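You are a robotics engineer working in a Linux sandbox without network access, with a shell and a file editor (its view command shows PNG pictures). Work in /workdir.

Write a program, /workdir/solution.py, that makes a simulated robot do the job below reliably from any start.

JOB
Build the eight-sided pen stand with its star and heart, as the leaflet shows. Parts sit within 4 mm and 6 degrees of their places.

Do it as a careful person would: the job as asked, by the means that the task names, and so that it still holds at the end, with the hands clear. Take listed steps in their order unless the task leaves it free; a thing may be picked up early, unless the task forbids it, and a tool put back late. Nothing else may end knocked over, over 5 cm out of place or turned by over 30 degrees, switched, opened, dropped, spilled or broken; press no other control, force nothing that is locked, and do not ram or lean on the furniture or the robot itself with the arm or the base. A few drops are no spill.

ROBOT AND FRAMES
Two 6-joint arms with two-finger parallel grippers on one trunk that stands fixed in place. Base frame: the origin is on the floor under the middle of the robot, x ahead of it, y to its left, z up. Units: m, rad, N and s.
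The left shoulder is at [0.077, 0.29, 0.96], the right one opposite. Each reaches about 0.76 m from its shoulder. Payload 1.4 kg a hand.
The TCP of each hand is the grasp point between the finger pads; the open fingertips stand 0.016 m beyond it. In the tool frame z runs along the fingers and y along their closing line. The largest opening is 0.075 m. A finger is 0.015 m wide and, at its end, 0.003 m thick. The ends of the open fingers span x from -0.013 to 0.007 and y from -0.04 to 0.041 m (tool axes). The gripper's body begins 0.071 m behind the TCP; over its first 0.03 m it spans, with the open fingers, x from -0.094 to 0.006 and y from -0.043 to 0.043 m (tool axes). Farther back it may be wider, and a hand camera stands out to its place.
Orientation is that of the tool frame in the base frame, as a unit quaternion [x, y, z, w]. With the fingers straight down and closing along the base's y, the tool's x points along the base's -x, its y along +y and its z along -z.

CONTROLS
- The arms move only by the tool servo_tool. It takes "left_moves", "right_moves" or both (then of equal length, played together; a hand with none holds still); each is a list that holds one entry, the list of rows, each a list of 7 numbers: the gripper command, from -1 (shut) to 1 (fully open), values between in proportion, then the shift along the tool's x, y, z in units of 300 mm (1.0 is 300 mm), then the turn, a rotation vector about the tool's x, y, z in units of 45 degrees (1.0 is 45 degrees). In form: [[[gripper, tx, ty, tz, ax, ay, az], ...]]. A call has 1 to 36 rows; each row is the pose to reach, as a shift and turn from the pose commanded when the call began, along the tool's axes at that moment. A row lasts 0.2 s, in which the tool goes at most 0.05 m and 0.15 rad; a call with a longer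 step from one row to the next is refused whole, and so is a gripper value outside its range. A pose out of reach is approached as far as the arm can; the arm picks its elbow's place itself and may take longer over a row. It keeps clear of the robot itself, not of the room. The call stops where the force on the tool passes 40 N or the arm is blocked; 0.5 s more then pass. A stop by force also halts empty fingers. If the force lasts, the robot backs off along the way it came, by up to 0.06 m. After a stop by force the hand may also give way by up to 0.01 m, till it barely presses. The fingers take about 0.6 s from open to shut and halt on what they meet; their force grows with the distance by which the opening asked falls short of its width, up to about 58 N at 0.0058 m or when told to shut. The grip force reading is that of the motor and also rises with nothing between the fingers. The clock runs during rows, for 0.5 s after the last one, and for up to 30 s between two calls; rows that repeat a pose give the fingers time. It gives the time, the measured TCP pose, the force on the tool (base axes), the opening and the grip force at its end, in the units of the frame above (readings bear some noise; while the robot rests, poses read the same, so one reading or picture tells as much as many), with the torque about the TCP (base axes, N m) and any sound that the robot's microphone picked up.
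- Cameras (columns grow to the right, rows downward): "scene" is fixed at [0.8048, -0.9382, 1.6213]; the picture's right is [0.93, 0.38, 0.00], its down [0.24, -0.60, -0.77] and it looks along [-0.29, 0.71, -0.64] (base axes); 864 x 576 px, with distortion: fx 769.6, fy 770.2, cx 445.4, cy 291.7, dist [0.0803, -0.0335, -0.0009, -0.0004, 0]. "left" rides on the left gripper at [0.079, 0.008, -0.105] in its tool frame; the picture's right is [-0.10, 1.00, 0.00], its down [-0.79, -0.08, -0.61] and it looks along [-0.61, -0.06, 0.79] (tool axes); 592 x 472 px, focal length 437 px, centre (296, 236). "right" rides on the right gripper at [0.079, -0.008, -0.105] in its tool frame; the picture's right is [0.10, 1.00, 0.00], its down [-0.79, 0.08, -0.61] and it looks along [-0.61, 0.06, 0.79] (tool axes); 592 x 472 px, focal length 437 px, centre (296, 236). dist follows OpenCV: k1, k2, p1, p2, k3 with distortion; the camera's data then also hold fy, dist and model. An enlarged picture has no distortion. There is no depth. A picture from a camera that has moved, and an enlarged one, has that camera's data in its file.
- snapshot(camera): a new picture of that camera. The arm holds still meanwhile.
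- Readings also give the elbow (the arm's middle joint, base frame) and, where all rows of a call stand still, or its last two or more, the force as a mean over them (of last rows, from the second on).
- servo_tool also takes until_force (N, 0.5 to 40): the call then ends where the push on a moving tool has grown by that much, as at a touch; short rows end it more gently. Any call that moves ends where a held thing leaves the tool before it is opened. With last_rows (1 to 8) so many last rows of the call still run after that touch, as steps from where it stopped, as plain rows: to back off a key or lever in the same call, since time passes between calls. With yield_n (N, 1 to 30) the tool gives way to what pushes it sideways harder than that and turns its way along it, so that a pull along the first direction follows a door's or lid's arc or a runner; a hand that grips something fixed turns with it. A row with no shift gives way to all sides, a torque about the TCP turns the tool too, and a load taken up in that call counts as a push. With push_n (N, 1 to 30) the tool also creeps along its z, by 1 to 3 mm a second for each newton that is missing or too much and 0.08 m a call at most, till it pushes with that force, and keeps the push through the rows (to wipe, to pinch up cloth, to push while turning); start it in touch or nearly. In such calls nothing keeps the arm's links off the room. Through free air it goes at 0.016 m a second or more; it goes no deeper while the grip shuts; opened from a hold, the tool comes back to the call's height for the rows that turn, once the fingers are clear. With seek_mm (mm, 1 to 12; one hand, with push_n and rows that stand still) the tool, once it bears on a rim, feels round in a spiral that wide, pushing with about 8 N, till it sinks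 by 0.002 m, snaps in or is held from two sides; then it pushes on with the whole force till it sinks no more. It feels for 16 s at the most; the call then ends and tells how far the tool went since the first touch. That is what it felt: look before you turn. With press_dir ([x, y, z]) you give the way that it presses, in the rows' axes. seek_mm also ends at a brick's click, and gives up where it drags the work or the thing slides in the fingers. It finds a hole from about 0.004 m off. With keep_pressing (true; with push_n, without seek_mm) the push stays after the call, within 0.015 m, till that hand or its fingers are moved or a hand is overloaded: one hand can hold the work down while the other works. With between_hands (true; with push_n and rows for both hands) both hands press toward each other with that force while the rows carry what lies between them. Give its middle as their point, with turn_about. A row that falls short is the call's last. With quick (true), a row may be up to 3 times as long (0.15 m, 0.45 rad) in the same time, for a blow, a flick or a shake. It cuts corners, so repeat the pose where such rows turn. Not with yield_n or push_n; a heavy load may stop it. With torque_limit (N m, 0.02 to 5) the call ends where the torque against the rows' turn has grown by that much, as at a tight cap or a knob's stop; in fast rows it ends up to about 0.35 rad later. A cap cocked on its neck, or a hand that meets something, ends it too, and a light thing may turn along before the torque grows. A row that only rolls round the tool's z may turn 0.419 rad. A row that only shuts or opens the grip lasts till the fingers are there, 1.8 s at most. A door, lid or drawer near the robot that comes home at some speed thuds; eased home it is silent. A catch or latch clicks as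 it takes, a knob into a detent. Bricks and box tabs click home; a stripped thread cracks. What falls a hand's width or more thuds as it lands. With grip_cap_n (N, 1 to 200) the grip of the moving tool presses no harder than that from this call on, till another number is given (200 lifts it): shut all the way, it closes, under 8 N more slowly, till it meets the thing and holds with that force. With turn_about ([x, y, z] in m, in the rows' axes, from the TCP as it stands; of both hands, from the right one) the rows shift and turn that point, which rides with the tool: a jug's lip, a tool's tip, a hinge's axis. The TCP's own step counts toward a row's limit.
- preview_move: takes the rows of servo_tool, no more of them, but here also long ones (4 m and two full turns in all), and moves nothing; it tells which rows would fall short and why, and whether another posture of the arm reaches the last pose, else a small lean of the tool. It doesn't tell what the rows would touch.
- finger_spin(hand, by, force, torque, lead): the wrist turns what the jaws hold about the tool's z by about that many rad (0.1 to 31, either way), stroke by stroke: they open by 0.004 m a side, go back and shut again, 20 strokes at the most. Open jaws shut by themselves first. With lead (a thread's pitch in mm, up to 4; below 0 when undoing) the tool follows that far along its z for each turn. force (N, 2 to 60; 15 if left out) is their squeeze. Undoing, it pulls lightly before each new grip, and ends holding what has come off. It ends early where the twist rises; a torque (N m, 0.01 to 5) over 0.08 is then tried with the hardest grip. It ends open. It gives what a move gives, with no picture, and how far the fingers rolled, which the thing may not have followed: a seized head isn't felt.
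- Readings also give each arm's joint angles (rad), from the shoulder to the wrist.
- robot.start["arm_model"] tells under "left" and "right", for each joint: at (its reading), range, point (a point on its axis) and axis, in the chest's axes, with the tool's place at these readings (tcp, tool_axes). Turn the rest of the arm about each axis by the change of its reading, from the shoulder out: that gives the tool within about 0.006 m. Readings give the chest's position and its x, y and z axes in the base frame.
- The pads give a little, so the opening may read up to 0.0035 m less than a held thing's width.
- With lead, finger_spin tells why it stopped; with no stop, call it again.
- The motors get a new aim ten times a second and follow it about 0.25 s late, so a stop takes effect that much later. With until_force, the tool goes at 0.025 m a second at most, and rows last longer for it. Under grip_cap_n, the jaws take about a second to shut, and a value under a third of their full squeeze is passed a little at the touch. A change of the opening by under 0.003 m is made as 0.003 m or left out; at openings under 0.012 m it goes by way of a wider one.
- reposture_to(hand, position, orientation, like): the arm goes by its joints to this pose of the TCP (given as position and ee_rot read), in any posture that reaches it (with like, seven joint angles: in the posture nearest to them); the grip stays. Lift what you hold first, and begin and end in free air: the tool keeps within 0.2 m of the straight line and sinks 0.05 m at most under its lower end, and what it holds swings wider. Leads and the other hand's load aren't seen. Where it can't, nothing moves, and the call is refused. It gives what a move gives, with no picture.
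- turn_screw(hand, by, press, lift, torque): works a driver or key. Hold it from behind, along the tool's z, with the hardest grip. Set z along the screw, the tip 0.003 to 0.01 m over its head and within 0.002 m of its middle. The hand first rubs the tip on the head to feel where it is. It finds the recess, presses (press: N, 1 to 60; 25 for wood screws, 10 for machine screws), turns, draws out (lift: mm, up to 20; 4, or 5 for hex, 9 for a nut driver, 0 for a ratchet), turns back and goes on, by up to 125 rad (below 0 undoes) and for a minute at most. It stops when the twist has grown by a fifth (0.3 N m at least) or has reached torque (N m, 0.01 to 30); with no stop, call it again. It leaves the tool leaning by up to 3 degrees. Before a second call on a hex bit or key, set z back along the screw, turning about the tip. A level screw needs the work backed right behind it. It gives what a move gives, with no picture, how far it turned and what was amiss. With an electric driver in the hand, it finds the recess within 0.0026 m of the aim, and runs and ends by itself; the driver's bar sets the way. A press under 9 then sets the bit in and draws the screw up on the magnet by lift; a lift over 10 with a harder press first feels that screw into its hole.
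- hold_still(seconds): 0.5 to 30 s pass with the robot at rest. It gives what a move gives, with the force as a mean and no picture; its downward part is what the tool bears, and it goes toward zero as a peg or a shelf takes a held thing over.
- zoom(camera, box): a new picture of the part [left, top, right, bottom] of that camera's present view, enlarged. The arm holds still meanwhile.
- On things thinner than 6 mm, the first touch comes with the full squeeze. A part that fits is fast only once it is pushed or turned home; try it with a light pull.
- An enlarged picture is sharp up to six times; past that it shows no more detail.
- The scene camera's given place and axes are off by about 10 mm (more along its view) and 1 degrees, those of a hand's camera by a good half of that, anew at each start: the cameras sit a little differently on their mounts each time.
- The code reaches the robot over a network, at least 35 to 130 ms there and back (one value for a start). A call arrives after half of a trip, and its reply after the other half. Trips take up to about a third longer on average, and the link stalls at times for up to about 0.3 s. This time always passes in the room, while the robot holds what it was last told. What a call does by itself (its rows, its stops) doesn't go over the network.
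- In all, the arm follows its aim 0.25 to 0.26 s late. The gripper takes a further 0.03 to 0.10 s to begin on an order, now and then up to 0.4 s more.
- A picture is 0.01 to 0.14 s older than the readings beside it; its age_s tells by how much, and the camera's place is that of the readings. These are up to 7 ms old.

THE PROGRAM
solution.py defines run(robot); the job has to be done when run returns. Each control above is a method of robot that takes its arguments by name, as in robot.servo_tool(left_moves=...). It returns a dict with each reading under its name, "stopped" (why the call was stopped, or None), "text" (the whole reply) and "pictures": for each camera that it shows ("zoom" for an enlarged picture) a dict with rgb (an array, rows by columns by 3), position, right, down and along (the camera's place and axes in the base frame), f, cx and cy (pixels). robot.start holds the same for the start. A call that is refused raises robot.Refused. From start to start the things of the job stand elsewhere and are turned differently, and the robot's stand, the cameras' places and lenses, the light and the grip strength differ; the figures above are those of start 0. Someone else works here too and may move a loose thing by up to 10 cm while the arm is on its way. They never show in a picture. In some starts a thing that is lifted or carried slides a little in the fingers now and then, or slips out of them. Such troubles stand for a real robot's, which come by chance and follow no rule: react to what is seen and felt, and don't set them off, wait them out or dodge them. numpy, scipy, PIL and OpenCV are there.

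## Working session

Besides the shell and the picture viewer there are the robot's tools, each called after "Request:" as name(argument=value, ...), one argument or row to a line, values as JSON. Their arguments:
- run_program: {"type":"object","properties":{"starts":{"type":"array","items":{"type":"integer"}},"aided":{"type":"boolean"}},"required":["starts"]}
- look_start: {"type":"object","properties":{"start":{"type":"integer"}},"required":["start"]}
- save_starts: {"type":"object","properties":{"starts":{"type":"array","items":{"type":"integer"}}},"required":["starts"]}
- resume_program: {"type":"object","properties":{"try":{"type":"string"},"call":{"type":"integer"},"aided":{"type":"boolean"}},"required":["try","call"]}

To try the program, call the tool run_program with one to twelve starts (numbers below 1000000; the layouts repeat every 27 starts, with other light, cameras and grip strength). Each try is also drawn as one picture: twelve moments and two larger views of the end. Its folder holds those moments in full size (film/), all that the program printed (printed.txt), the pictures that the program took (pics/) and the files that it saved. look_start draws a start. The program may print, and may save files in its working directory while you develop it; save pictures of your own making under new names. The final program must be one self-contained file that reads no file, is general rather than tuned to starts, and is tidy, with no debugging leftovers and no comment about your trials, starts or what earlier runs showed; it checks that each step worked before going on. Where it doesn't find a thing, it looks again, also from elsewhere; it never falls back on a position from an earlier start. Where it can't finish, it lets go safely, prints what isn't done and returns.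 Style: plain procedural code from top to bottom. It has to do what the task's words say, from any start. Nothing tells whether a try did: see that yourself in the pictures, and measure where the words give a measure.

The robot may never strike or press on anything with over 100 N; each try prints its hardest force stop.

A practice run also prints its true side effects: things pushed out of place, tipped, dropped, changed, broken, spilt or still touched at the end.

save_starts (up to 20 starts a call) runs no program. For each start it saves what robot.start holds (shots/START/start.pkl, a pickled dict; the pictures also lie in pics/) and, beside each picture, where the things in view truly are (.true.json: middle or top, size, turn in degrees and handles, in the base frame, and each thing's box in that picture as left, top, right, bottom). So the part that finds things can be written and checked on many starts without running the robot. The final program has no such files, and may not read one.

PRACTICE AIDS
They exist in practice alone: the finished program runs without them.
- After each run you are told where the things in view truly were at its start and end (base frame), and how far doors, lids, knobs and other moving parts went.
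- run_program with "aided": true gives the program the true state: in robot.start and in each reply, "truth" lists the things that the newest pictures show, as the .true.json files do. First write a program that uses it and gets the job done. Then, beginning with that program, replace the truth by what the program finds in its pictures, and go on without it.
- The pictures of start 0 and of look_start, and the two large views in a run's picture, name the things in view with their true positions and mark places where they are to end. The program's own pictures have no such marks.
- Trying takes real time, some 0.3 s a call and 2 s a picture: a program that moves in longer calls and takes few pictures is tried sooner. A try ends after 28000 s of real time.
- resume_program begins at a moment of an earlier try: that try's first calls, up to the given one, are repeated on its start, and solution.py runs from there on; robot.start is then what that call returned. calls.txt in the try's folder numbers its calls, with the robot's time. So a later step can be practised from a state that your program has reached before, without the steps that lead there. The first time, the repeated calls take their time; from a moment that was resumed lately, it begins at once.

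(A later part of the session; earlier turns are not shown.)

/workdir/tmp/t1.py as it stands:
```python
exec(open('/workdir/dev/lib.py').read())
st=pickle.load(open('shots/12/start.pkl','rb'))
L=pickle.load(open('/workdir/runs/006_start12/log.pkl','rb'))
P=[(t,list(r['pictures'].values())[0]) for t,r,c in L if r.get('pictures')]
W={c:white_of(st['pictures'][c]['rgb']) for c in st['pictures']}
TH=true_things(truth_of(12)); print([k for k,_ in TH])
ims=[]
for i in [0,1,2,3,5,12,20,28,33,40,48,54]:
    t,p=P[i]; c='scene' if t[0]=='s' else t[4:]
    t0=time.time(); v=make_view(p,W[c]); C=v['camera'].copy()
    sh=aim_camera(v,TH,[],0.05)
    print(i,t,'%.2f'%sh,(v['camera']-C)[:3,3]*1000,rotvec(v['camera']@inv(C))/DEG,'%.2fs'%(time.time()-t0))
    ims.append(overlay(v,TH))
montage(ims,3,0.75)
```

View /workdir/start0/pics/000_scene.png

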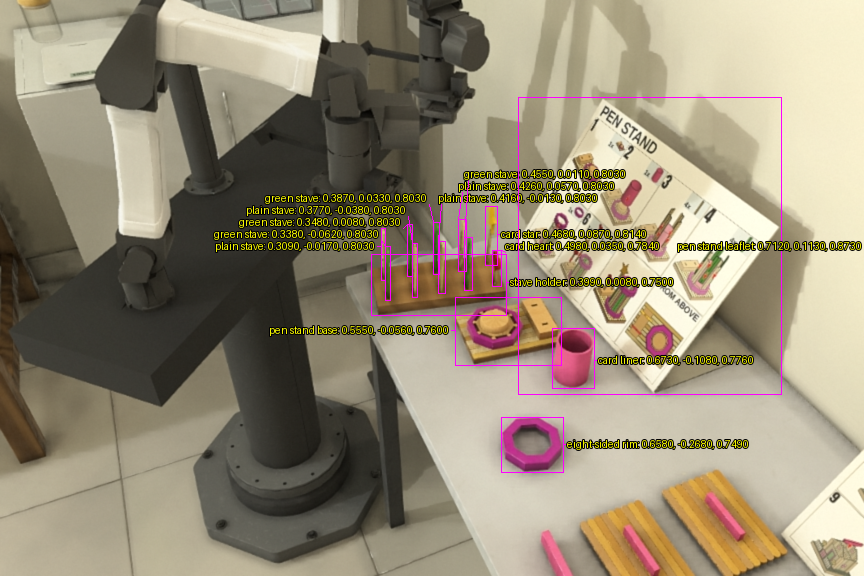

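View /workdir/tmp/leaflet.png

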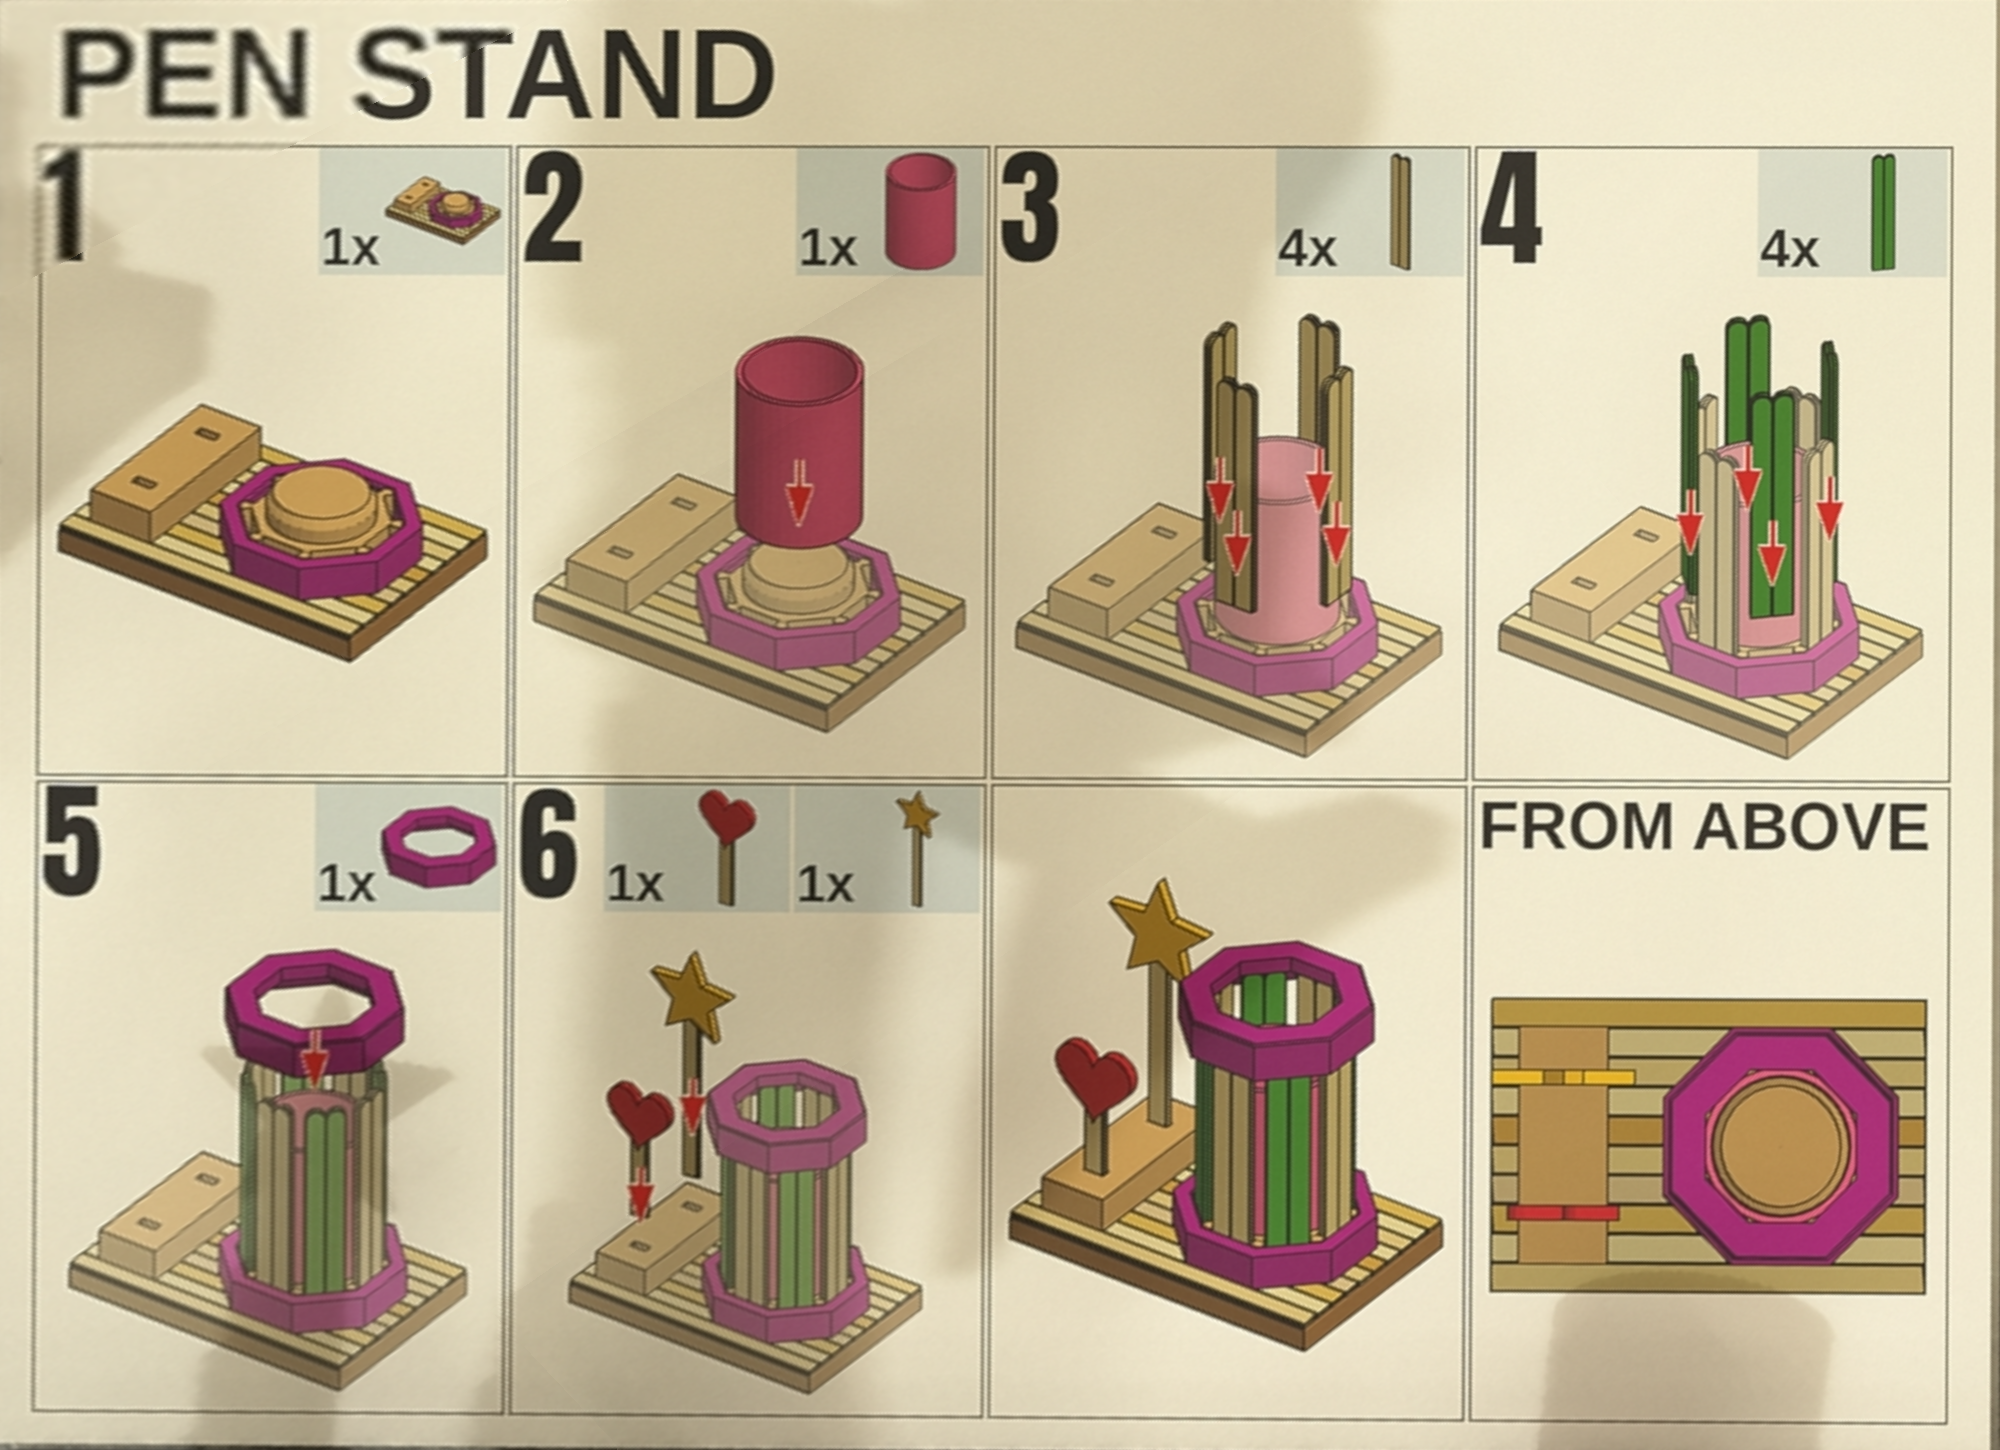

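```bash
cd /workdir && ls runs; ls runs/011_start12 runs/015_start12 | head -70; for r in 008 009 011 012 015; do f=$(ls runs/${r}_start12/*.py 2>/dev/null | head -1); [ -n "$f" ] && { echo "== $f"; sed -n '/^def run/,$p' $f; }; done
```

```text
002_start0
003_start12
004_start12
005_start19
006_start12
007_start12
008_start12
009_start12
010_start12
011_start12
012_start12
013_start12
014_start12
015_start12
016_start12
017_start12
runs/011_start12:
calls.txt
ck_58_liner.pkl
ck_71_hover.pkl
film
film.png
log.pkl
pics
printed.txt
solution.py
v0054_1_down.jpg
v0054_2_down.jpg
v0062_3_pick.jpg
v0069_4_hover.jpg
v0069_5_hover.jpg
v0071_6_hover.jpg
v0071_7_hover.jpg

runs/015_start12:
calls.txt
ck_104_rim.pkl
ck_83_one.pkl
film
film.png
pics
printed.txt
solution.py
v0083_1_released.jpg
v0083_2_released.jpg
v0088_3_pushed.jpg
v0088_4_pushed.jpg
v0091_5_after.jpg
v0096_6_pushed.jpg
v0096_7_pushed.jpg
v0099_8_after.jpg
v0104_9_rim.jpg
== runs/008_start12/solution.py
def run(robot):
    restore(robot,'/workdir/runs/007_start12/ck_37_ready.pkl')
    job.stands_in={n:'holder' for n in ['star','heart']+STAVES}
    h='right'; tilt=45*DEG
    p=job.poses['liner'][:3,3]+0.055*UP
    G=pad_pose(p,bearing(h,p),tilt); say('reach',joints_for(h,G)[1],clearances(h,[G],0.075,['liner']))
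    travel(h,raised(h,G,0.06,0.04))
    m,s=refit(h,['liner'],0.02); say('liner refit',s,(m@job.poses['liner']-job.poses['liner'])[:3,3]*1000); displace(['liner'],m)
    p=job.poses['liner'][:3,3]+0.055*UP; G=pad_pose(p,bearing(h,p),tilt)
    glide(h,G); settle(h,G,2); say('at grasp',pstr(inv(G)@tool(h)))
    w=grip(h,0,8,8); say('width',w,job.reading['right_grasp_force']); take(h,'liner')
    show('held',look(h),[('liner',load_pose(h))])
    glide(h,raised(h,G,0.06,0.03))
    B=job.poses['base']; 
    def target(z):
        B=job.poses['base']; c=carry(B,[0,0,z])
        cur=load_pose(h); return pose(c)@turn(z=yaw_of(cur)+wrap(bearing(h,c)-np.arctan2(*tool(h)[1::-1,2])))
    travel(h,tool_for(h,target(0.06)))
    for z in (0.047,0.047):
        say('share',measure_load(h,['scene',h],0.006),pstr(inv(job.poses['base'])@load_pose(h))); showload(h,'liner')
        settle(h,tool_for(h,target(z)))
    say('share',measure_load(h,['scene',h],0.004),pstr(inv(job.poses['base'])@load_pose(h)),force(h))
    settle(h,tool_for(h,target(0.026)),tries=1)
    say('share',measure_load(h,['scene',h],0.004),pstr(inv(job.poses['base'])@load_pose(h)),force(h),DEV.last['text'][:50]); showload(h,'down')
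    grip(h,0.075,200,5); job.arms[h].load=None; job.stands_in['liner']='base'
    glide(h,raised(h,tool(h),0.07,0.02)); park(h)
    m,s=refit('scene',['liner'],0.004); displace(['liner'],m); say('liner',s,pstr(inv(job.poses['base'])@job.poses['liner']))
    checkpoint('liner')
== runs/009_start12/solution.py
def run(robot):
    restore(robot,'/workdir/runs/007_start12/ck_37_ready.pkl')
    job.stands_in={n:'holder' for n in ['star','heart']+STAVES}
    h='left'; p=np.array([0.44,-0.11,0.93]); G=hand_pose(p,bearing(h,p),40*DEG)
    travel(h,G); q0=job.arms[h].aim.copy(); say('q0',q0,'dq/dz',(joints_for(h,lifted(G,-.01))[0]-q0)*100)
    D=np.array([7,25,-25,15,7,7])*1e-3
    E=lambda c:((joints(h)-c)*1000).round(1)
    play(h,shaken(q0)); say('dither',E(q0)); say(DEV.last['text'])
    for A in (1,1.3,1.6,2,2.4,2.8,3.3):
        for s in(1,-1):
            a=joints(h); play(h,[a+s*A*D,a]); say('pulse',s*A,E(a))
    rng=np.random.default_rng(0)
    for n,amp in((4,4),(10,4),(24,4),(10,2.8)):
        for s in(1,-1):
            out=[]
            for k in range(4):
                c=q0+rng.uniform(-.004,.004,6); b=c-s*amp*D*np.array([1.5,1,1,1,1.5,1.5])
                a=job.arms[h].aim
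                play(h,[a+(b-a)*t for t in eased(4)]+[b]+[b+(c-b)*t for t in (np.arange(n)+1)/n]); out.append(E(c))
            say('ramp',n,amp,s,'mean',np.mean(out,0),'sd',np.std(out,0,ddof=1))
    for strength,count in((1,18),(1,34),(1.4,34)):
        out=[]
        for k in range(6):
            c=q0+rng.uniform(-.008,.008,6); play(h,shaken(c,strength,count)); out.append(E(c))
        say('shake',strength,count,'mean',np.mean(out,0),'sd',np.std(out,0,ddof=1))
    play(h,shaken(q0))
    for k in list(range(1,13)): play(h,[q0+D*k*.25]); say('stair',k*.25,E(q0))
    say('%.0fs'%(time.time()-DEV.t0))
== runs/011_start12/solution.py
def run(robot):
    restore(robot,'/workdir/runs/007_start12/ck_37_ready.pkl')
    job.stands_in={n:'holder' for n in ['star','heart']+STAVES}
    h='right'; tilt=45*DEG
    p=job.poses['liner'][:3,3]+0.055*UP
    G=pad_pose(p,bearing(h,p),tilt)
    travel(h,raised(h,G,0.06,0.04))
    m,s=refit(h,['liner'],0.02); say('liner refit',s,(m@job.poses['liner']-job.poses['liner'])[:3,3]*1000); displace(['liner'],m)
    p=job.poses['liner'][:3,3]+0.055*UP; G=pad_pose(p,bearing(h,p),tilt)
    glide(h,G); settle(h,G,2); say('at grasp',pstr(inv(G)@tool(h)))
    w=grip(h,0,8,8); say('width',w,job.reading['right_grasp_force']); take(h,'liner')
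    glide(h,raised(h,G,0.06,0.03))
    def target(z):
        B=job.poses['base']; c=carry(B,[0,0,z])
        cur=load_pose(h); return pose(c)@turn(z=yaw_of(cur)+wrap(bearing(h,c)-np.arctan2(*tool(h)[1::-1,2])))
    travel(h,tool_for(h,target(0.06)))
    rel=lambda:pstr(inv(target(0))@load_pose(h))
    say('share',measure_load(h,['scene',h],0.006),rel())
    settle(h,tool_for(h,target(0.049)))
    say('share',measure_load(h,['scene',h],0.004),rel(),force(h))
    for z in (0.038,0.027):
        play(h,led(h,tool_for(h,target(z)))); say('down',rel(),force(h))
    say('share',measure_load(h,['scene',h],0.004),rel(),force(h)); showload(h,'down')
    grip(h,0.075,200,5); job.arms[h].load=None; job.stands_in['liner']='base'
    glide(h,raised(h,tool(h),0.07,0.02)); park(h)
    m,s=refit('scene',['liner'],0.004,[.003,.003,.01,.03,.03,.001]); displace(['liner'],m); say('liner',s,pstr(inv(job.poses['base'])@job.poses['liner']))
    checkpoint('liner')
    H=job.poses['holder']; B=job.poses['base']
    watch('right',carry(B,[0,0,.07]),yaw_of(H)+60*DEG)
    say('watch',pstr(inv(H)@camera_pose('right')))
    h='left'; name='stave 1'; say(job.kinds)
    S=H@shift(27*MM,-92*MM,6*MM); p=carry(S,[0,0,.106]); G=pad_pose(p,yaw_of(H),35*DEG)
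    grip(h,0.026,200,3); travel(h,lifted(G,0.035))
    v=look(h,points_of(things_of(group_of('holder'))),0.01); say('sight',sight(h,v,group_of('holder'),0.008)); show('pick',v,things_of(group_of('holder')))
    settle(h,lifted(G,0.025)); play(h,led(h,G,0.005)); say('at',pstr(inv(G)@tool(h)))
    say('width',grip(h,0,200,4)); job.poses[name]=S; take(h,name)
    play(h,led(h,lifted(tool(h),0.04),0.008)); say('lifted',pstr(inv(S)@load_pose(h)),opening(h))
    k=min(range(8),key=lambda k:(pocket(k)[:3,3]-B[:3,3])@H[:3,1]); P=lambda:alike(pocket(k),S,np.pi); say('pocket',k,pstr(inv(H)@P()))
    out=-np.sign((pocket(k)[:3,3]-B[:3,3])@P()[:3,1]); 
    travel(h,tool_for(h,P()@shift(0,-out*0.012,0.035)))
    rel=lambda:pstr(inv(P())@load_pose(h))
    say(rel())
    for i in range(2):
        say('share',measure_load(h,['scene','right'],0.006 if i==0 else 0.002),rel()); showload(h,'hover')
    checkpoint('hover'); savelog()
== runs/012_start12/solution.py
def run(robot):
    restore(robot,'/workdir/runs/011_start12/ck_58_liner.pkl')
    H=job.poses['holder']; B=job.poses['base']; job.poses['liner']=B@shift(z=0.0295)
    watch('right',carry(B,[0,0,.05]),yaw_of(H)+125*DEG,0.40)
    say('watch',pstr(inv(H)@camera_pose('right')),pstr(inv(H)@tool('right')))
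    h='left'; name='stave 1'
    S=H@shift(27*MM,-92*MM,6*MM); p=carry(S,[0,0,.106]); G=pad_pose(p,yaw_of(H),35*DEG)
    grip(h,0.026,200,3); travel(h,lifted(G,0.035))
    v=look(h); say('sight',sight(h,v,group_of('holder')+['base','liner'],0.008)); show('pick',v,things_of(standing()))
    settle(h,lifted(G,0.025)); play(h,led(h,G,0.005)); say('at',pstr(inv(G)@tool(h)))
    say('width',grip(h,0,200,4)); job.poses[name]=S; take(h,name)
    play(h,led(h,lifted(tool(h),0.04),0.008)); say('lifted',pstr(inv(S)@load_pose(h)),opening(h))
    k=min(range(8),key=lambda k:(pocket(k)[:3,3]-B[:3,3])@H[:3,1]); P=lambda:alike(pocket(k),S,np.pi); say('pocket',k,pstr(inv(H)@P()))
    travel(h,tool_for(h,P()@shift(0,-0.008,0.028)))
    rel=lambda:pstr(inv(P())@load_pose(h))
    say(rel())
    for i in range(2):
        say('share',measure_load(h,['scene','right'],0.006 if i==0 else 0.002),rel()); showload(h,'hover')
    v=look(h); show('own',v,things_of(standing())+[('green',load_pose(h))])
    checkpoint('hover'); savelog()
== runs/015_start12/solution.py
def run(robot):
    restore(robot,'/workdir/runs/012_start12/ck_73_hover.pkl')
    h='left'; S=load_pose(h); P=lambda:alike(pocket(0),S,np.pi); name=job.arms[h].load
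    rel=lambda:pstr(inv(P())@load_pose(h))
    job.arms[h].hold=inv(tool(h))@P()@shift(1.6*MM,-2.3*MM,2.5*MM)@inv(P())@load_pose(h)
    def at(x,y,z,lean=0,out=0):
        return tool_for(h,P()@shift(x*MM,y*MM,(16+z+9.75*abs(np.sin(lean*DEG)))*MM)@turn(out*DEG,lean*DEG,0))
    for dy in (0,-1,1,-2,2):
        go(h,at(-3,dy-1,12,5,2)); settle(h,at(-3,dy,9,5,2),1,2); say('hover',rel())
        if dy==0: say('share %.2f'%measure_load(h,['right','left'],0.0015),rel())
        go(h,at(-3,dy,-2,5,2),at(-1.5,dy,-9,4,2),n=5); say('down ',rel(),force(h))
        if (inv(P())@load_pose(h))[2,3]<0.012: break
    go(h,at(0,0,-13,1,0),at(0,0,-17)); say('home ',rel(),force(h))
    job.poses[name]=load_pose(h); T=tool(h)
    grip(h,0.014); job.arms[h].load=None; job.stands_in[name]='base'
    go(h,lifted(T,0.035),n=6)
    seen(name,['right','left'],P,'released'); checkpoint('one')
    for y in (-0.02,0.012):
        go(h,pose(P()[:3,:3]@(0,(inv(P())@job.poses[name]@shift(z=.11))[1,3],0))@lifted(T,0.035)); go(h,pose(P()[:3,:3]@(0,(inv(P())@job.poses[name]@shift(z=.11))[1,3],0))@lifted(T,0.008),n=6)
        go(h,pose(P()[:3,:3]@(0,y,0))@lifted(T,0.008),n=8); say(pstr(inv(P())@tool(h)),force(h)); seen(name,['right','left'],P,'pushed'); go(h,lifted(tool(h),0.03),n=6)
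        seen(name,['right','left'],P,'after')
    park(h)
    h='right'; park(h); R=job.poses['rim']; b=bearing(h,R[:3,3])
    travel(h,view_pose(h,R[:3,3],b,45*DEG,0.25))
    m,s=refit(h,['rim'],0.02); say('rim',s,pstr(m@R)); displace(['rim'],m); R=job.poses['rim']
    show('rim',look(h,points_of(things_of(['rim'])),0.005),things_of(['rim']))
    checkpoint('rim')
```

```bash
cd /workdir && cat dev/t1.py dev/mont.py; cat runs/007_start12/solution.py | sed -n '/^def run/,$p'; cat runs/007_start12/printed.txt | head -40; cat runs/016_start12/solution.py | sed -n '/^def run/,$p';  cat runs/016_start12/printed.txt | head -30; cat runs/011_start12/printed.txt runs/015_start12/printed.txt | cut -c1-200 | head -60
```

```text
exec(open('dev/lib.py').read())
ims=[]
for s in range(20):
    tr=truth_of(s); TT=true_things(tr); T=dict(TT); H=T['holder']
    st=pickle.load(open(f'shots/{s}/start.pkl','rb')); pic=st['pictures']['scene']
    v=make_view(pic,white_of(pic['rgb'])); aim_camera(v,TT,[],0.05); aim_camera(v,TT,[],0.01)
    t=time.time(); job.room=map_table(v,TT); t=time.time()-t
    X,Y=np.meshgrid(np.arange(-120,640,2),np.arange(260,-300,-2)); P=carry(H,np.stack([X,Y,0*X],-1)*MM)
    U=project(v,P).astype(np.float32); im=cv2.remap(pic['rgb'][...,::-1],U[...,0],U[...,1],cv2.INTER_LINEAR).copy()
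    r=room_at(P); im[r>0,1]=np.minimum(im[r>0,1].astype(int)+50,255); im[(r>0.058)&(r<0.064)]=(255,0,0)
    ims.append(im)
print(t)
montage(ims,5,1,labels=[str(i) for i in range(20)])
import sys,glob,cv2,numpy as np
def montage(ims,cols,scale=1.0,out='/workdir/tmp/m.png',labels=None):
    H=int(max(i.shape[0] for i in ims)*scale); W=int(max(i.shape[1] for i in ims)*scale)
    rows=(len(ims)+cols-1)//cols
    M=np.zeros((rows*H,cols*W,3),np.uint8)
    for k,i in enumerate(ims):
        s=min(H/i.shape[0],W/i.shape[1])
        i=cv2.resize(i,None,fx=s,fy=s,interpolation=cv2.INTER_AREA)[:H,:W].copy()
        if labels: cv2.putText(i,labels[k],(4,16),0,0.5,(0,0,0),3); cv2.putText(i,labels[k],(4,16),0,0.5,(0,255,255),1)
        M[k//cols*H:k//cols*H+i.shape[0],k%cols*W:k%cols*W+i.shape[1]]=i
    cv2.imwrite(out,M)
if __name__=='__main__':
    fs=sys.argv[3:]
    montage([cv2.imread(f) for f in fs],int(sys.argv[1]),float(sys.argv[2]),labels=[f.split('/')[-1][:-4] for f in fs])
def run(robot):
    begin(robot)
    park('right'); park('left')
    survey()
    for n in('holder','base','liner','rim'): say(n,pstr(job.poses[n]))
    say([job.kinds[n] for n in STAVES])
    names=['holder','base','star','heart','liner']+STAVES
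    for h in('left','right'):
        learn_arm(h,names); say(job.arms[h].errors*1000); park(h)
    checkpoint('ready')
#11 holder (411.3 17.4 740.0 | -0.0 0.0 -43.4)
#11 base (451.2 -127.9 741.6 | -0.1 -0.2 -136.2)
#11 liner (588.5 -18.4 738.8 | 0.1 0.0 -1.9)
#11 rim (722.1 -280.1 740.8 | 0.0 0.0 25.2)
#11 ['plain', 'green', 'green', 'plain', 'green', 'plain', 'plain', 'green']
#13 sight left True slip [-14.81  -0.72   1.57] after [ 2.08  0.04 -0.03] tips False
#15 sight left True slip [-2.43 -4.95  0.45] after [-0.16 -0.2   0.29] tips False
#17 sight left True slip [ 0.01  0.12 -0.96] after [-0.07 -0.18  0.02] tips True
#19 sight left True slip [1.76 0.52 0.09] after [ 0.62  0.26 -0.26] tips True
#21 sight left True slip [-0.14  0.32  0.16] after [-0.08  0.22 -0.02] tips True
#23 sight left True slip [ 0.11 -0.07  0.72] after [ 0.07 -0.04  0.56] tips True
#23 [ 15.62  -9.44  15.54   1.79  26.8  -35.48   0.2    5.85   7.35   5.17  -0.46  -4.18  12.05   4.27  -1.01   1.6   -0.8   -0.37]
#26 sight right True slip [-4.62 -3.41  0.64] after [-0.04  0.01 -0.01] tips True
#28 sight right True slip [ 1.98 -4.5  -1.35] after [ 0.54 -0.76 -0.1 ] tips True
#30 sight right True slip [-0.11 -0.5  -4.43] after [ 0.34 -0.64 -0.55] tips True
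#32 sight right True slip [-0.06  1.7   0.94] after [0.12 0.3  0.1 ] tips True
#34 sight right True slip [ 0.43 -1.28  0.31] after [ 0.21 -0.65  0.19] tips True
#36 sight right True slip [ 0.43 -0.22  0.28] after [ 0.31 -0.23  0.22] tips True
#36 [ -8.73   3.84  24.52  -1.37  -0.25 -56.24   2.38   6.68   2.85  -4.87  -4.73   4.26   7.19   4.86   5.31  -1.3   -0.65   0.08]
#37 checkpoint ready 40s real
def run(robot):
    restore(robot,'/workdir/runs/015_start12/ck_104_rim.pkl')
    h='right'; R=job.poses['rim']; b=bearing(h,R[:3,3])
    W=alike(R,turn(z=b),45*DEG); p=carry(W,[0,0.0333,0.0185]); G=pad_pose(p,yaw_of(W),50*DEG)
    say('reach',joints_for(h,G)[1]); grip(h,0.03)
    travel(h,raised(h,G,0.04,0.0)); settle(h,lifted(G,0.022),1.5); show('pre',look(h),things_of(['rim'])); go(h,G,n=6); say('at',pstr(inv(G)@tool(h)))
    say('width',grip(h,0,30,6)); take(h,'rim'); glide(h,raised(h,G,0.1,0.05)); say(opening(h))
    show('held',look(h),[('rim',load_pose(h))])
    rng=np.random.default_rng(0); cam=job.scene_camera[:3,3]; hold=job.arms[h].hold
    for want in (10,35,60):
        best=None
        for q in rng.uniform([-.3,-.2,.8,-1.3,.3,-1.9],[.4,.8,2,1.2,2.8,1.9],(6000,6)):
            T=tool_at(h,q); L=T@hold; d=unit(cam-L[:3,3]); ang=np.arccos(-L[:3,2]@d)/DEG
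            if not(0.92<L[2,3]<1.05 and .35<L[0,3]<.62 and -.45<L[1,3]<-.15) or T[:3,2]@d<-0.1: continue
            c=abs(ang-want)+5*np.abs(q-job.arms[h].aim).max()
            if best is None or c<best[0]: best=(c,q,ang)
        a=job.arms[h].aim; say(want,best[2],play(h,paced(h,lambda t:a+t*(best[1]-a),0.03)))
        v=look('scene',points_of([('rim',load_pose(h))]),0.012); show('under',v)
        pickle.dump((v,load_pose(h)),open('under%d.pkl'%want,'wb'))
#104 reach 0.014776429820136161
#111 at (3.0 0.3 0.3 | 0.1 0.1 -0.1)
#112 width 0.0144
#113 0.0143
#116 10 39.76161806861892 None
#118 35 36.25242819065025 None
#120 60 59.63914799873368 None
#39 liner refit 0.8764044943820225 [-2.48  5.54  1.35]
#41 at grasp (1.3 -0.2 0.0 | 0.2 0.2 -0.1)
#42 width 0.0558 6.7
#46 share 0.5373134328358209 (-4.7 -2.0 55.2 | -0.6 1.1 -0.2)
#50 share 0.5439560439560439 (0.3 -1.5 49.2 | -0.1 0.0 -0.2) [-0.3 -0.6 -0.7]
#51 down (-1.4 -0.7 36.1 | 0.0 0.1 0.3) [0.1 0.1 0.7]
#52 down (-0.1 -0.0 28.3 | -0.1 0.2 0.1) [-2.1 -2.6  5.8]
#54 share 0.6350710900473934 (0.7 0.1 28.8 | -0.5 0.1 0.1) [-2.1 -2.6  5.8]
#58 liner 0.9504950495049505 (-1.8 -1.5 23.8 | -0.1 -0.4 128.5)
#58 checkpoint liner 24s real
#59 watch (9.4 -282.1 273.5 | 27.8 135.4 88.3)
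#59 {'holder': 'holder', 'star': 'star', 'heart': 'heart', 'stave 0': 'plain', 'stave 1': 'green', 'stave 2': 'green', 'stave 3': 'plain', 'stave 4': 'green', 'stave 5': 'plain', 'stave 6': 'plain', '
#62 sight True
  #63 OUT OF REACH
  #64 OUT OF REACH
#64 at (-14.3 4.8 -33.7 | 0.0 1.2 -0.2)
#65 width 0.0
#66 lifted (-22.5 13.1 18.2 | 2.2 4.1 1.0) 0.0
#66 pocket 0 (127.8 -110.4 15.7 | -0.3 -0.3 -2.7)
  #67 OUT OF REACH
#67 (-127.3 28.2 15.5 | 2.9 5.3 4.1)
#69 share 0.30434782608695654 (-126.5 29.9 15.4 | 1.4 6.2 3.6)
#71 share 0.28125 (-126.4 29.9 15.6 | 1.4 6.2 3.6)
#71 checkpoint hover 32s real
#75 hover (-3.0 -0.3 26.1 | 2.1 5.0 0.0)
#77 share 0.72 (-4.0 -0.1 25.5 | 2.3 5.1 -0.5)
#78 down  (0.8 1.3 11.3 | 2.2 3.4 0.1) [ 3.9 -4.5  2.1]
#79 home  (1.4 0.5 2.7 | 0.3 -0.5 -0.1) [ 2.9 -4.3  2.3]
#83 released 0.84 (0.8 0.3 2.7 | 1.2 0.0 -1.4)
#83 checkpoint one 15s real
#86 (-7.2 -10.5 112.9 | -2.3 145.5 3.8) [-2.3  5.9 -0.8]
#88 pushed 0.75 (0.5 0.8 2.7 | 2.6 -0.2 0.2)
#91 after 0.92 (0.5 0.8 1.9 | 3.8 1.2 -2.0)
#94 (-6.4 11.5 109.0 | -1.5 145.5 1.9) [ 0.1 -1.3 -0.2]
#96 pushed 0.54 (0.3 0.5 1.9 | -2.1 0.2 -2.0)
#99 after 0.88 (-0.1 0.1 1.5 | -0.8 0.8 -2.7)
#103 rim 0.8111111111111111 (721.8 -273.5 740.7 | -0.0 -0.0 25.3)
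#104 checkpoint rim 31s real
```

```bash
cd /workdir && python3 dev/t1.py
```

```text
0.05592918395996094
```

View /workdir/tmp/m.png

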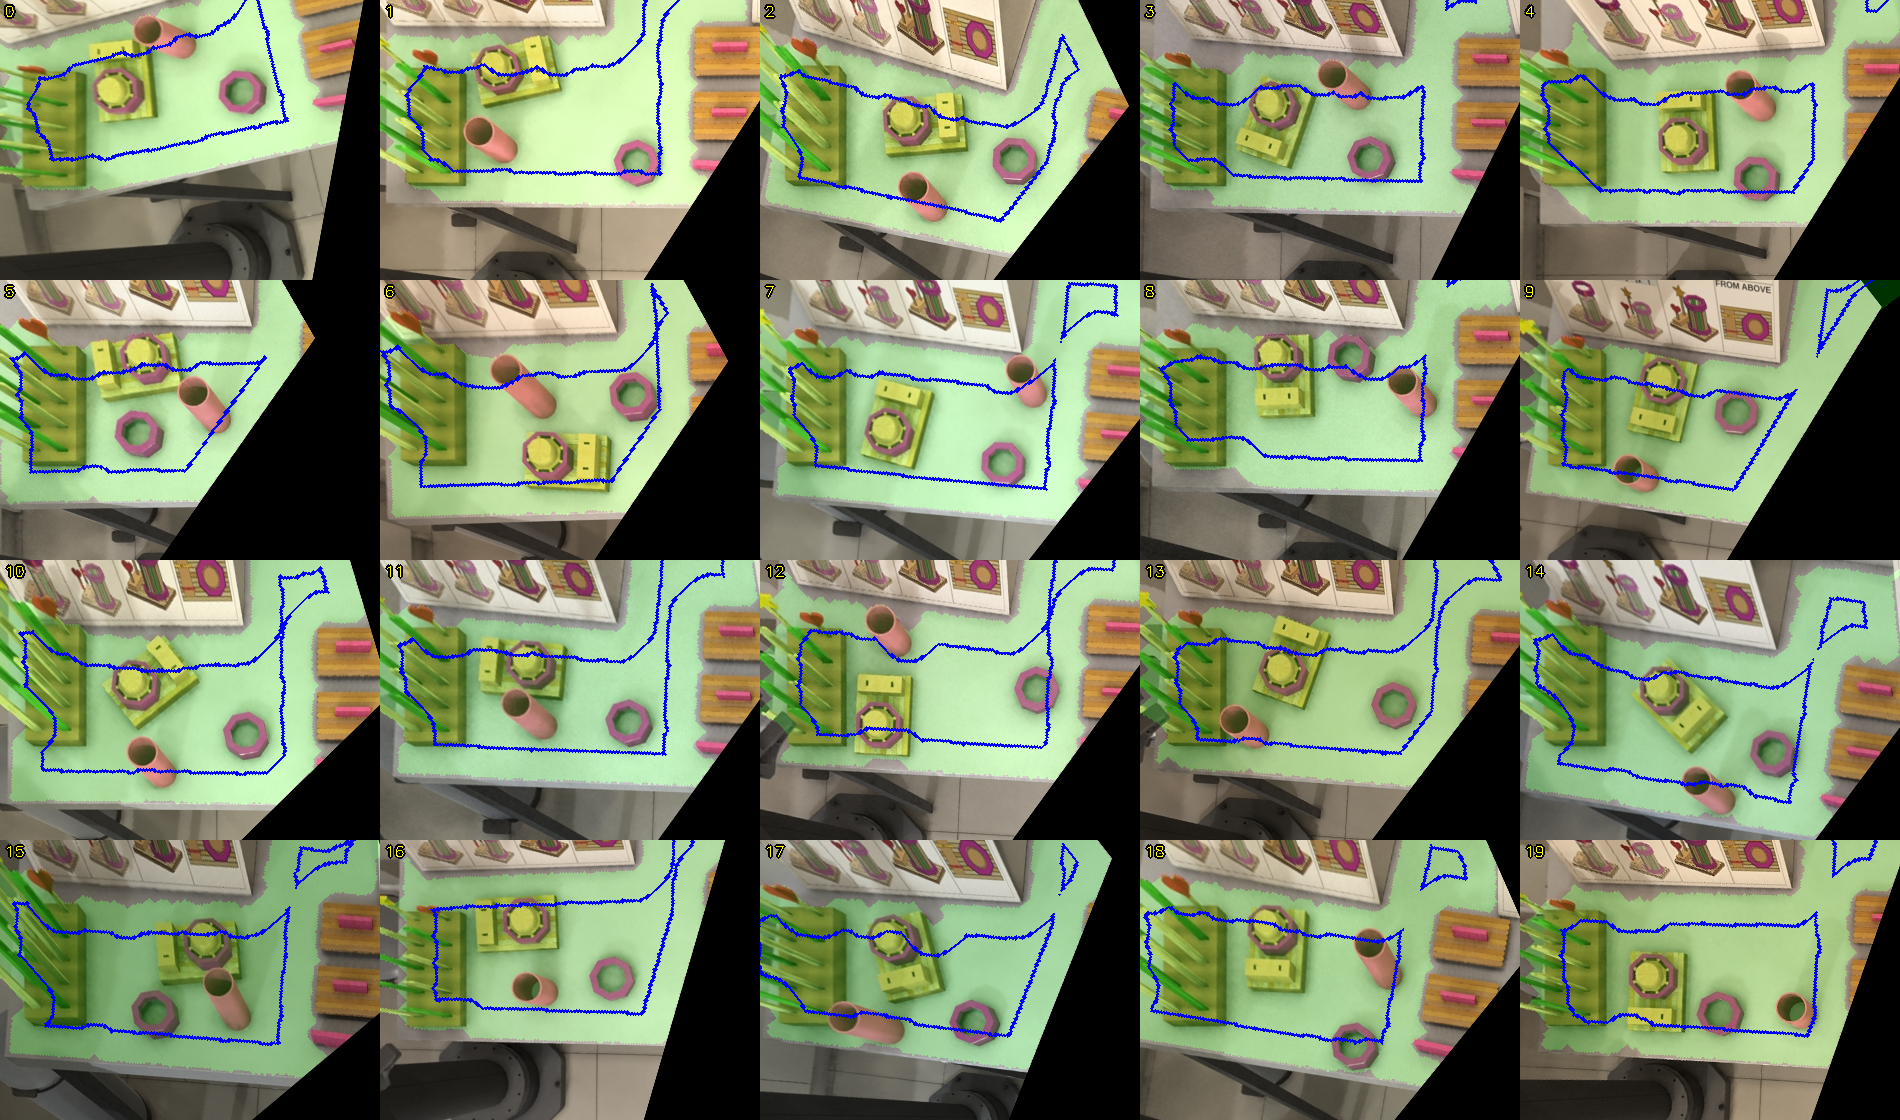

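```bash
cd /workdir && cat runs/009_start12/printed.txt | cut -c1-190; cat runs/010_start12/solution.py | sed -n '/^def run/,$p'; cat runs/010_start12/printed.txt | cut -c1-190 | head -50
```

```text
#38 q0 [0.83 0.67 1.24 0.53 1.56 0.05] dq/dz [ 0.    0.53  3.12 -3.65  0.    0.  ]
#39 dither [-0.3  4.3 -0.6  5.5 -2.2 -4.8]
#39 clock: 58.2
left_position: [0.4325, -0.1128, 0.9291]
left_ee_rot: [0.36, 0.868, -0.152, 0.306]
left_ft_force: [-1.4, 1.9, -1.1]
left_torque: [-0.01, -0.02, -0.01]
left_width: 0.075
left_grasp_force: 0.0
left_joint angles: [0.827, 0.67, 0.0, 1.243, 0.531, 1.555, 0.049]
left_elbow: [0.184, 0.164, 1.1671]
right_position: [0.2796, -0.3021, 0.9855]
right_ee_rot: [0.023, 1.0, -0.003, 0.009]
right_ft_force: [0.1, 0.3, -1.1]
right_torque: [-0.03, -0.03, -0.05]
right_width: 0.075
right_grasp_force: 0.0
right_joint angles: [-0.012, -0.049, 0.0, 1.848, 1.325, 1.578, 0.033]
right_elbow: [0.0672, -0.3002, 1.224]
left joints allow a turn about the tool's z of: [2.094, -1.92]
chest position: [-0.0002, -0.0, 0.96]
chest axes: [[1.0, 0.0, 0.0], [0.0, 1.0, 0.0], [0.0, 0.0, 1.0]]
#40 pulse 1 [-0.   2.8 -2.6 -0.2 -0.  -0. ]
#41 pulse -1 [-1.7  0.4 -3.7  9.9 -1.5 -0.4]
#42 pulse 1.3 [ -0.8   9.6 -17.1  12.7  -0.8  -1.7]
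#43 pulse -1.3 [-0.1 -2.8  9.8 -0.3 -2.6 -5.1]
#44 pulse 1.6 [ -1.3  12.2 -14.    2.7  -3.3  -0.1]
#45 pulse -1.6 [-1.6 -9.4  8.5  4.7 -3.2 -2.5]
#46 pulse 2 [  2.9  19.3 -26.2  12.5   5.4   6.5]
#47 pulse -2 [-2.4 -7.8  0.2  3.7 -4.4 -1.6]
#48 pulse 2.4 [  2.1  24.  -22.7  18.4   3.7   1.1]
#49 pulse -2.4 [ -2.7 -18.8  10.6  -3.4  -4.5  -6.5]
#50 pulse 2.8 [ 3.5 23.3 -5.8  4.  -0.5  3.9]
#51 pulse -2.8 [ -5.1 -23.6  12.8 -13.8  -0.2  -1.3]
#52 pulse 3.3 [  4.   25.  -11.2  11.7   2.7   4. ]
#53 pulse -3.3 [ -5.7 -22.7  11.   -7.4  -3.5  -2.7]
#57 ramp 4 4 1 mean [ -3.7  -14.57  13.03 -12.43  -7.3   -4.42] sd [0.6  3.16 8.2  5.97 2.85 2.12]
#61 ramp 4 4 -1 mean [ 5.4  17.68 -9.42 11.68 10.25  5.58] sd [0.97 1.69 2.46 2.17 3.58 1.21]
#65 ramp 10 4 1 mean [ -4.03 -18.67  18.57 -17.98  -6.85  -6.43] sd [1.28 2.27 5.1  5.37 1.27 0.66]
#69 ramp 10 4 -1 mean [  4.72  21.57 -10.2   12.65   6.43   6.12] sd [1.53 5.23 7.14 5.55 2.73 1.57]
#73 ramp 24 4 1 mean [ -3.27 -17.27  14.1  -12.07  -4.2   -3.45] sd [1.75 2.31 5.49 4.62 3.61 0.79]
#77 ramp 24 4 -1 mean [  4.42  22.4  -10.38  11.05   7.62   3.52] sd [0.66 0.37 0.71 0.78 1.65 1.82]
#81 ramp 10 2.8 1 mean [ -5.83 -18.88  15.47 -11.67 -10.8   -7.23] sd [0.95 4.59 6.79 4.81 2.05 1.2 ]
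#85 ramp 10 2.8 -1 mean [ 4.17 18.25 -2.03  4.3   7.52  3.17] sd [0.53 1.1  2.25 3.06 0.99 1.27]
#91 shake 1 18 mean [ 0.2   2.07  1.33  0.1   0.35 -1.77] sd [0.75 2.7  3.59 2.59 2.28 1.56]
#97 shake 1 34 mean [-0.3   1.03  0.52  0.9  -0.75 -1.2 ] sd [0.83 2.08 2.87 2.92 2.67 1.56]
#103 shake 1.4 34 mean [-0.32  1.3   2.13  0.27 -0.72 -1.93] sd [0.32 1.65 3.15 2.1  1.64 1.91]
#105 stair 0.25 [ 0.4 -0.8  5.9 -3.9  1.  -1.2]
#106 stair 0.5 [ 0.7  0.9  3.1 -1.1  0.4 -0.7]
#107 stair 0.75 [ 2.7 -0.3  7.  -6.2  2.3 -0.2]
#108 stair 1.0 [  4.    8.8 -10.3   4.    3.2   3.5]
#109 stair 1.25 [  3.5  11.  -10.6   3.2  -0.3   2.3]
#110 stair 1.5 [  4.8  23.8 -30.9  18.1   1.8   3.6]
#111 stair 1.75 [  6.   28.  -33.7  21.8   2.3   3.5]
#112 stair 2.0 [ 11.6  33.3 -34.5  18.6  14.1   6.8]
#113 stair 2.25 [ 12.9  37.8 -40.   17.1  14.    8. ]
#114 stair 2.5 [ 14.5  45.2 -48.3  22.5  15.9  11.7]
#115 stair 2.75 [ 15.1  52.4 -56.4  27.8  14.3  11.8]
#116 stair 3.0 [ 16.1  55.1 -56.7  27.8  15.8  12.3]
#116 120s
def run(robot):
    restore(robot,'/workdir/runs/007_start12/ck_37_ready.pkl')
    job.stands_in={n:'holder' for n in ['star','heart']+STAVES}
    h='left'; p=np.array([0.44,-0.11,0.95]); hd=bearing(h,p); G=hand_pose(p,hd,35*DEG)
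    hold=inv(G)@pose(p-0.106*UP)@turn(z=hd)
    travel(h,G); settle(h,G)
    print([ (k,job.reading[k]) for k in ('left_position','left_ee_rot','left_joint angles')])
    err=lambda T:np.r_[(inv(T@hold)@tool(h)@hold)[:3,3]*1000,rotvec(inv(T@hold)@tool(h)@hold)/DEG].round(1)
    a=job.arms[h]
    for S in (0,0.5,0.7,0.9):
        for rep in range(2):
            settle(h,G,tries=1); say('S',S,'start',err(G))
            k=rep
            for step in range(3):
                zs=-(step*7+np.arange(1,8)*1.0)*MM
                play(h,[joints_for(h,lifted(G,z))[0]+a.sag+SHAKE*S*(-1)**(k+i) for i,z in enumerate(zs)]); k+=7
                say('   ',err(lifted(G,zs[-1])),force(h))
    park(h)
    # drag the base
    h='right'; tilt=35*DEG; B=job.poses['base']; p=carry(B,[0,0,0.042])
    G=pad_pose(p,bearing(h,p)-20*DEG,tilt); say('reach',joints_for(h,G)[1],clearances(h,[G],0.075),clearances(h,[G],0.075,['base']))
    travel(h,raised(h,G,0.05,0.02)); glide(h,raised(h,G,0.012,0)); settle(h,G,1.5); say('at',pstr(inv(G)@tool(h)))
    say('width',grip(h,0,30,6)); take(h,'base')
    H=job.poses['holder']; B2=pose(B[:3,3]+0.065*H[:3,0]-0.01*H[:3,1])@turn(z=yaw_of(B)+40*DEG)
    glide(h,tool_for(h,B2),0.01); say('dragged',pstr(inv(B2)@load_pose(h)),force(h))
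    job.poses['base']=pose((*load_pose(h)[:2,3],TABLE))@turn(z=yaw_of(load_pose(h))); grip(h,0.075); job.arms[h].load=None
    glide(h,raised(h,tool(h),0.07,0.02)); park(h)
    m,s=refit('scene',['base'],0.012); displace(['base'],m); say('base',s,pstr(inv(B2)@job.poses['base']))
    savelog()
[('left_position', [0.433, -0.113, 0.9518]), ('left_ee_rot', [0.361, 0.881, -0.138, 0.272]), ('left_joint angles', [0.827, 0.756, 0.0, 0.972, 0.792, 1.553, 0.054])]
#40 S 0 start [ 0.4  0.2  0.1  0.1 -0.1 -0.2]
#41     [-2.1  0.   1.4  0.2  0.3 -0.2] [ 0.9 -1.7  0.4]
#42     [-2.  -0.6 -0.4  0.1  0.4 -0.2] [ 1.2 -2.3  0.7]
#43     [-2.4 -0.   0.4  0.2  0.6 -0.1] [ 2.2 -1.4  0.9]
#44 S 0 start [ 0.3 -0.2  0.   0.   0.  -0.1]
#45     [-2.2 -0.4  1.   0.   0.6 -0.1] [ 2.1 -1.9  2.2]
#46     [-3.6 -0.9 -1.2 -0.1  0.9 -0.2] [ 2.1 -2.2  1.4]
#47     [-2.8 -0.8 -0.4 -0.1  0.8 -0. ] [ 2.2 -2.9  1.9]
#48 S 0.5 start [ 0.1 -0.2  1.4  0.2 -0.1  0.1]
#49     [-2.3 -1.4 -0.7 -0.1  0.4  0.3] [-2.5  3.7 -0.9]
#50     [-0.1  2.8 -1.2  0.  -0.   0.4] [ 0.1 -0.8  0.1]
#51     [-3.2 -0.4 -1.7  0.1  0.6  0.2] [-5.4  7.2 -2.9]
#52 S 0.5 start [-1.4  0.  -1.  -0.1  0.1 -0. ]
#53     [ 0.   1.1 -1.7 -0.   0.   0.1] [ 5.  -6.3  1.8]
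#54     [ 0.7 -0.4  0.5  0.1 -0.   0.2] [-4.4  4.7 -2.2]
#55     [-1.8  0.8 -4.3 -0.1  0.2 -0.1] [ 0.5 -1.1 -1. ]
#56 S 0.7 start [-1.2 -0.3 -4.2  0.   0.4 -0.2]
#57     [ 0.9 -1.4  2.5  0.  -0.2  0.5] [-3.4  4.3 -0.8]
#58     [ 0.7  2.   1.9  0.1 -0.1  0.3] [ 3.  -2.8  1.2]
#59     [-0.1 -0.6  2.3  0.   0.1  0.3] [-4.9  6.5 -1.6]
#60 S 0.7 start [ 0.7  1.4  2.6 -0.  -0.2  0.4]
#61     [-2.5  2.2 -4.9  0.1  0.5 -0. ] [ 6.2 -8.4  1.5]
#62     [-0.5 -2.8  2.1 -0.   0.3  0.1] [-2.9  4.1 -1.2]
#63     [ 0.1  0.7 -1.4 -0.  -0.1 -0.2] [ 1.7 -2.8  0. ]
#64 S 0.9 start [ 1.4 -1.2  2.5 -0.1 -0.2 -0.3]
#65     [-0.9 -1.6  0.3  0.2  0.3  0.2] [-6.5  6.7 -2.2]
#66     [-1.3  3.  -2.1  0.1 -0.3  0.3] [ 5.3 -6.9  2.2]
#67     [-1.1 -1.9 -1.9  0.2  0.4  0.4] [-4.5  7.3 -3.1]
#68 S 0.9 start [-1.7  1.2 -3.4  0.1  0.4  0.5]
#69     [ 0.1  2.2 -1.7 -0.  -0.4 -0.2] [ 2.5 -2.5  0.3]
#70     [-0.9 -2.6  0.8  0.1  0.3  0.1] [ 0.1 -1.5  0. ]
#71     [-1.1  2.5  0.2  0.1 -0.3 -0.3] [ 5.6 -7.4  1.1]
#72 reach 0.0938195989955403 [-0.] [0.02]
#77 at (-2.9 0.1 -0.2 | 0.1 -0.4 0.2)
#78 width 0.0471
#80 dragged (2.1 -6.2 -0.5 | -0.5 -0.7 -0.7) [-5.5  0.4  1.7]
#84 base 0.8222591362126246 (3.7 -6.3 -0.7 | -0.0 0.0 -0.1)
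```

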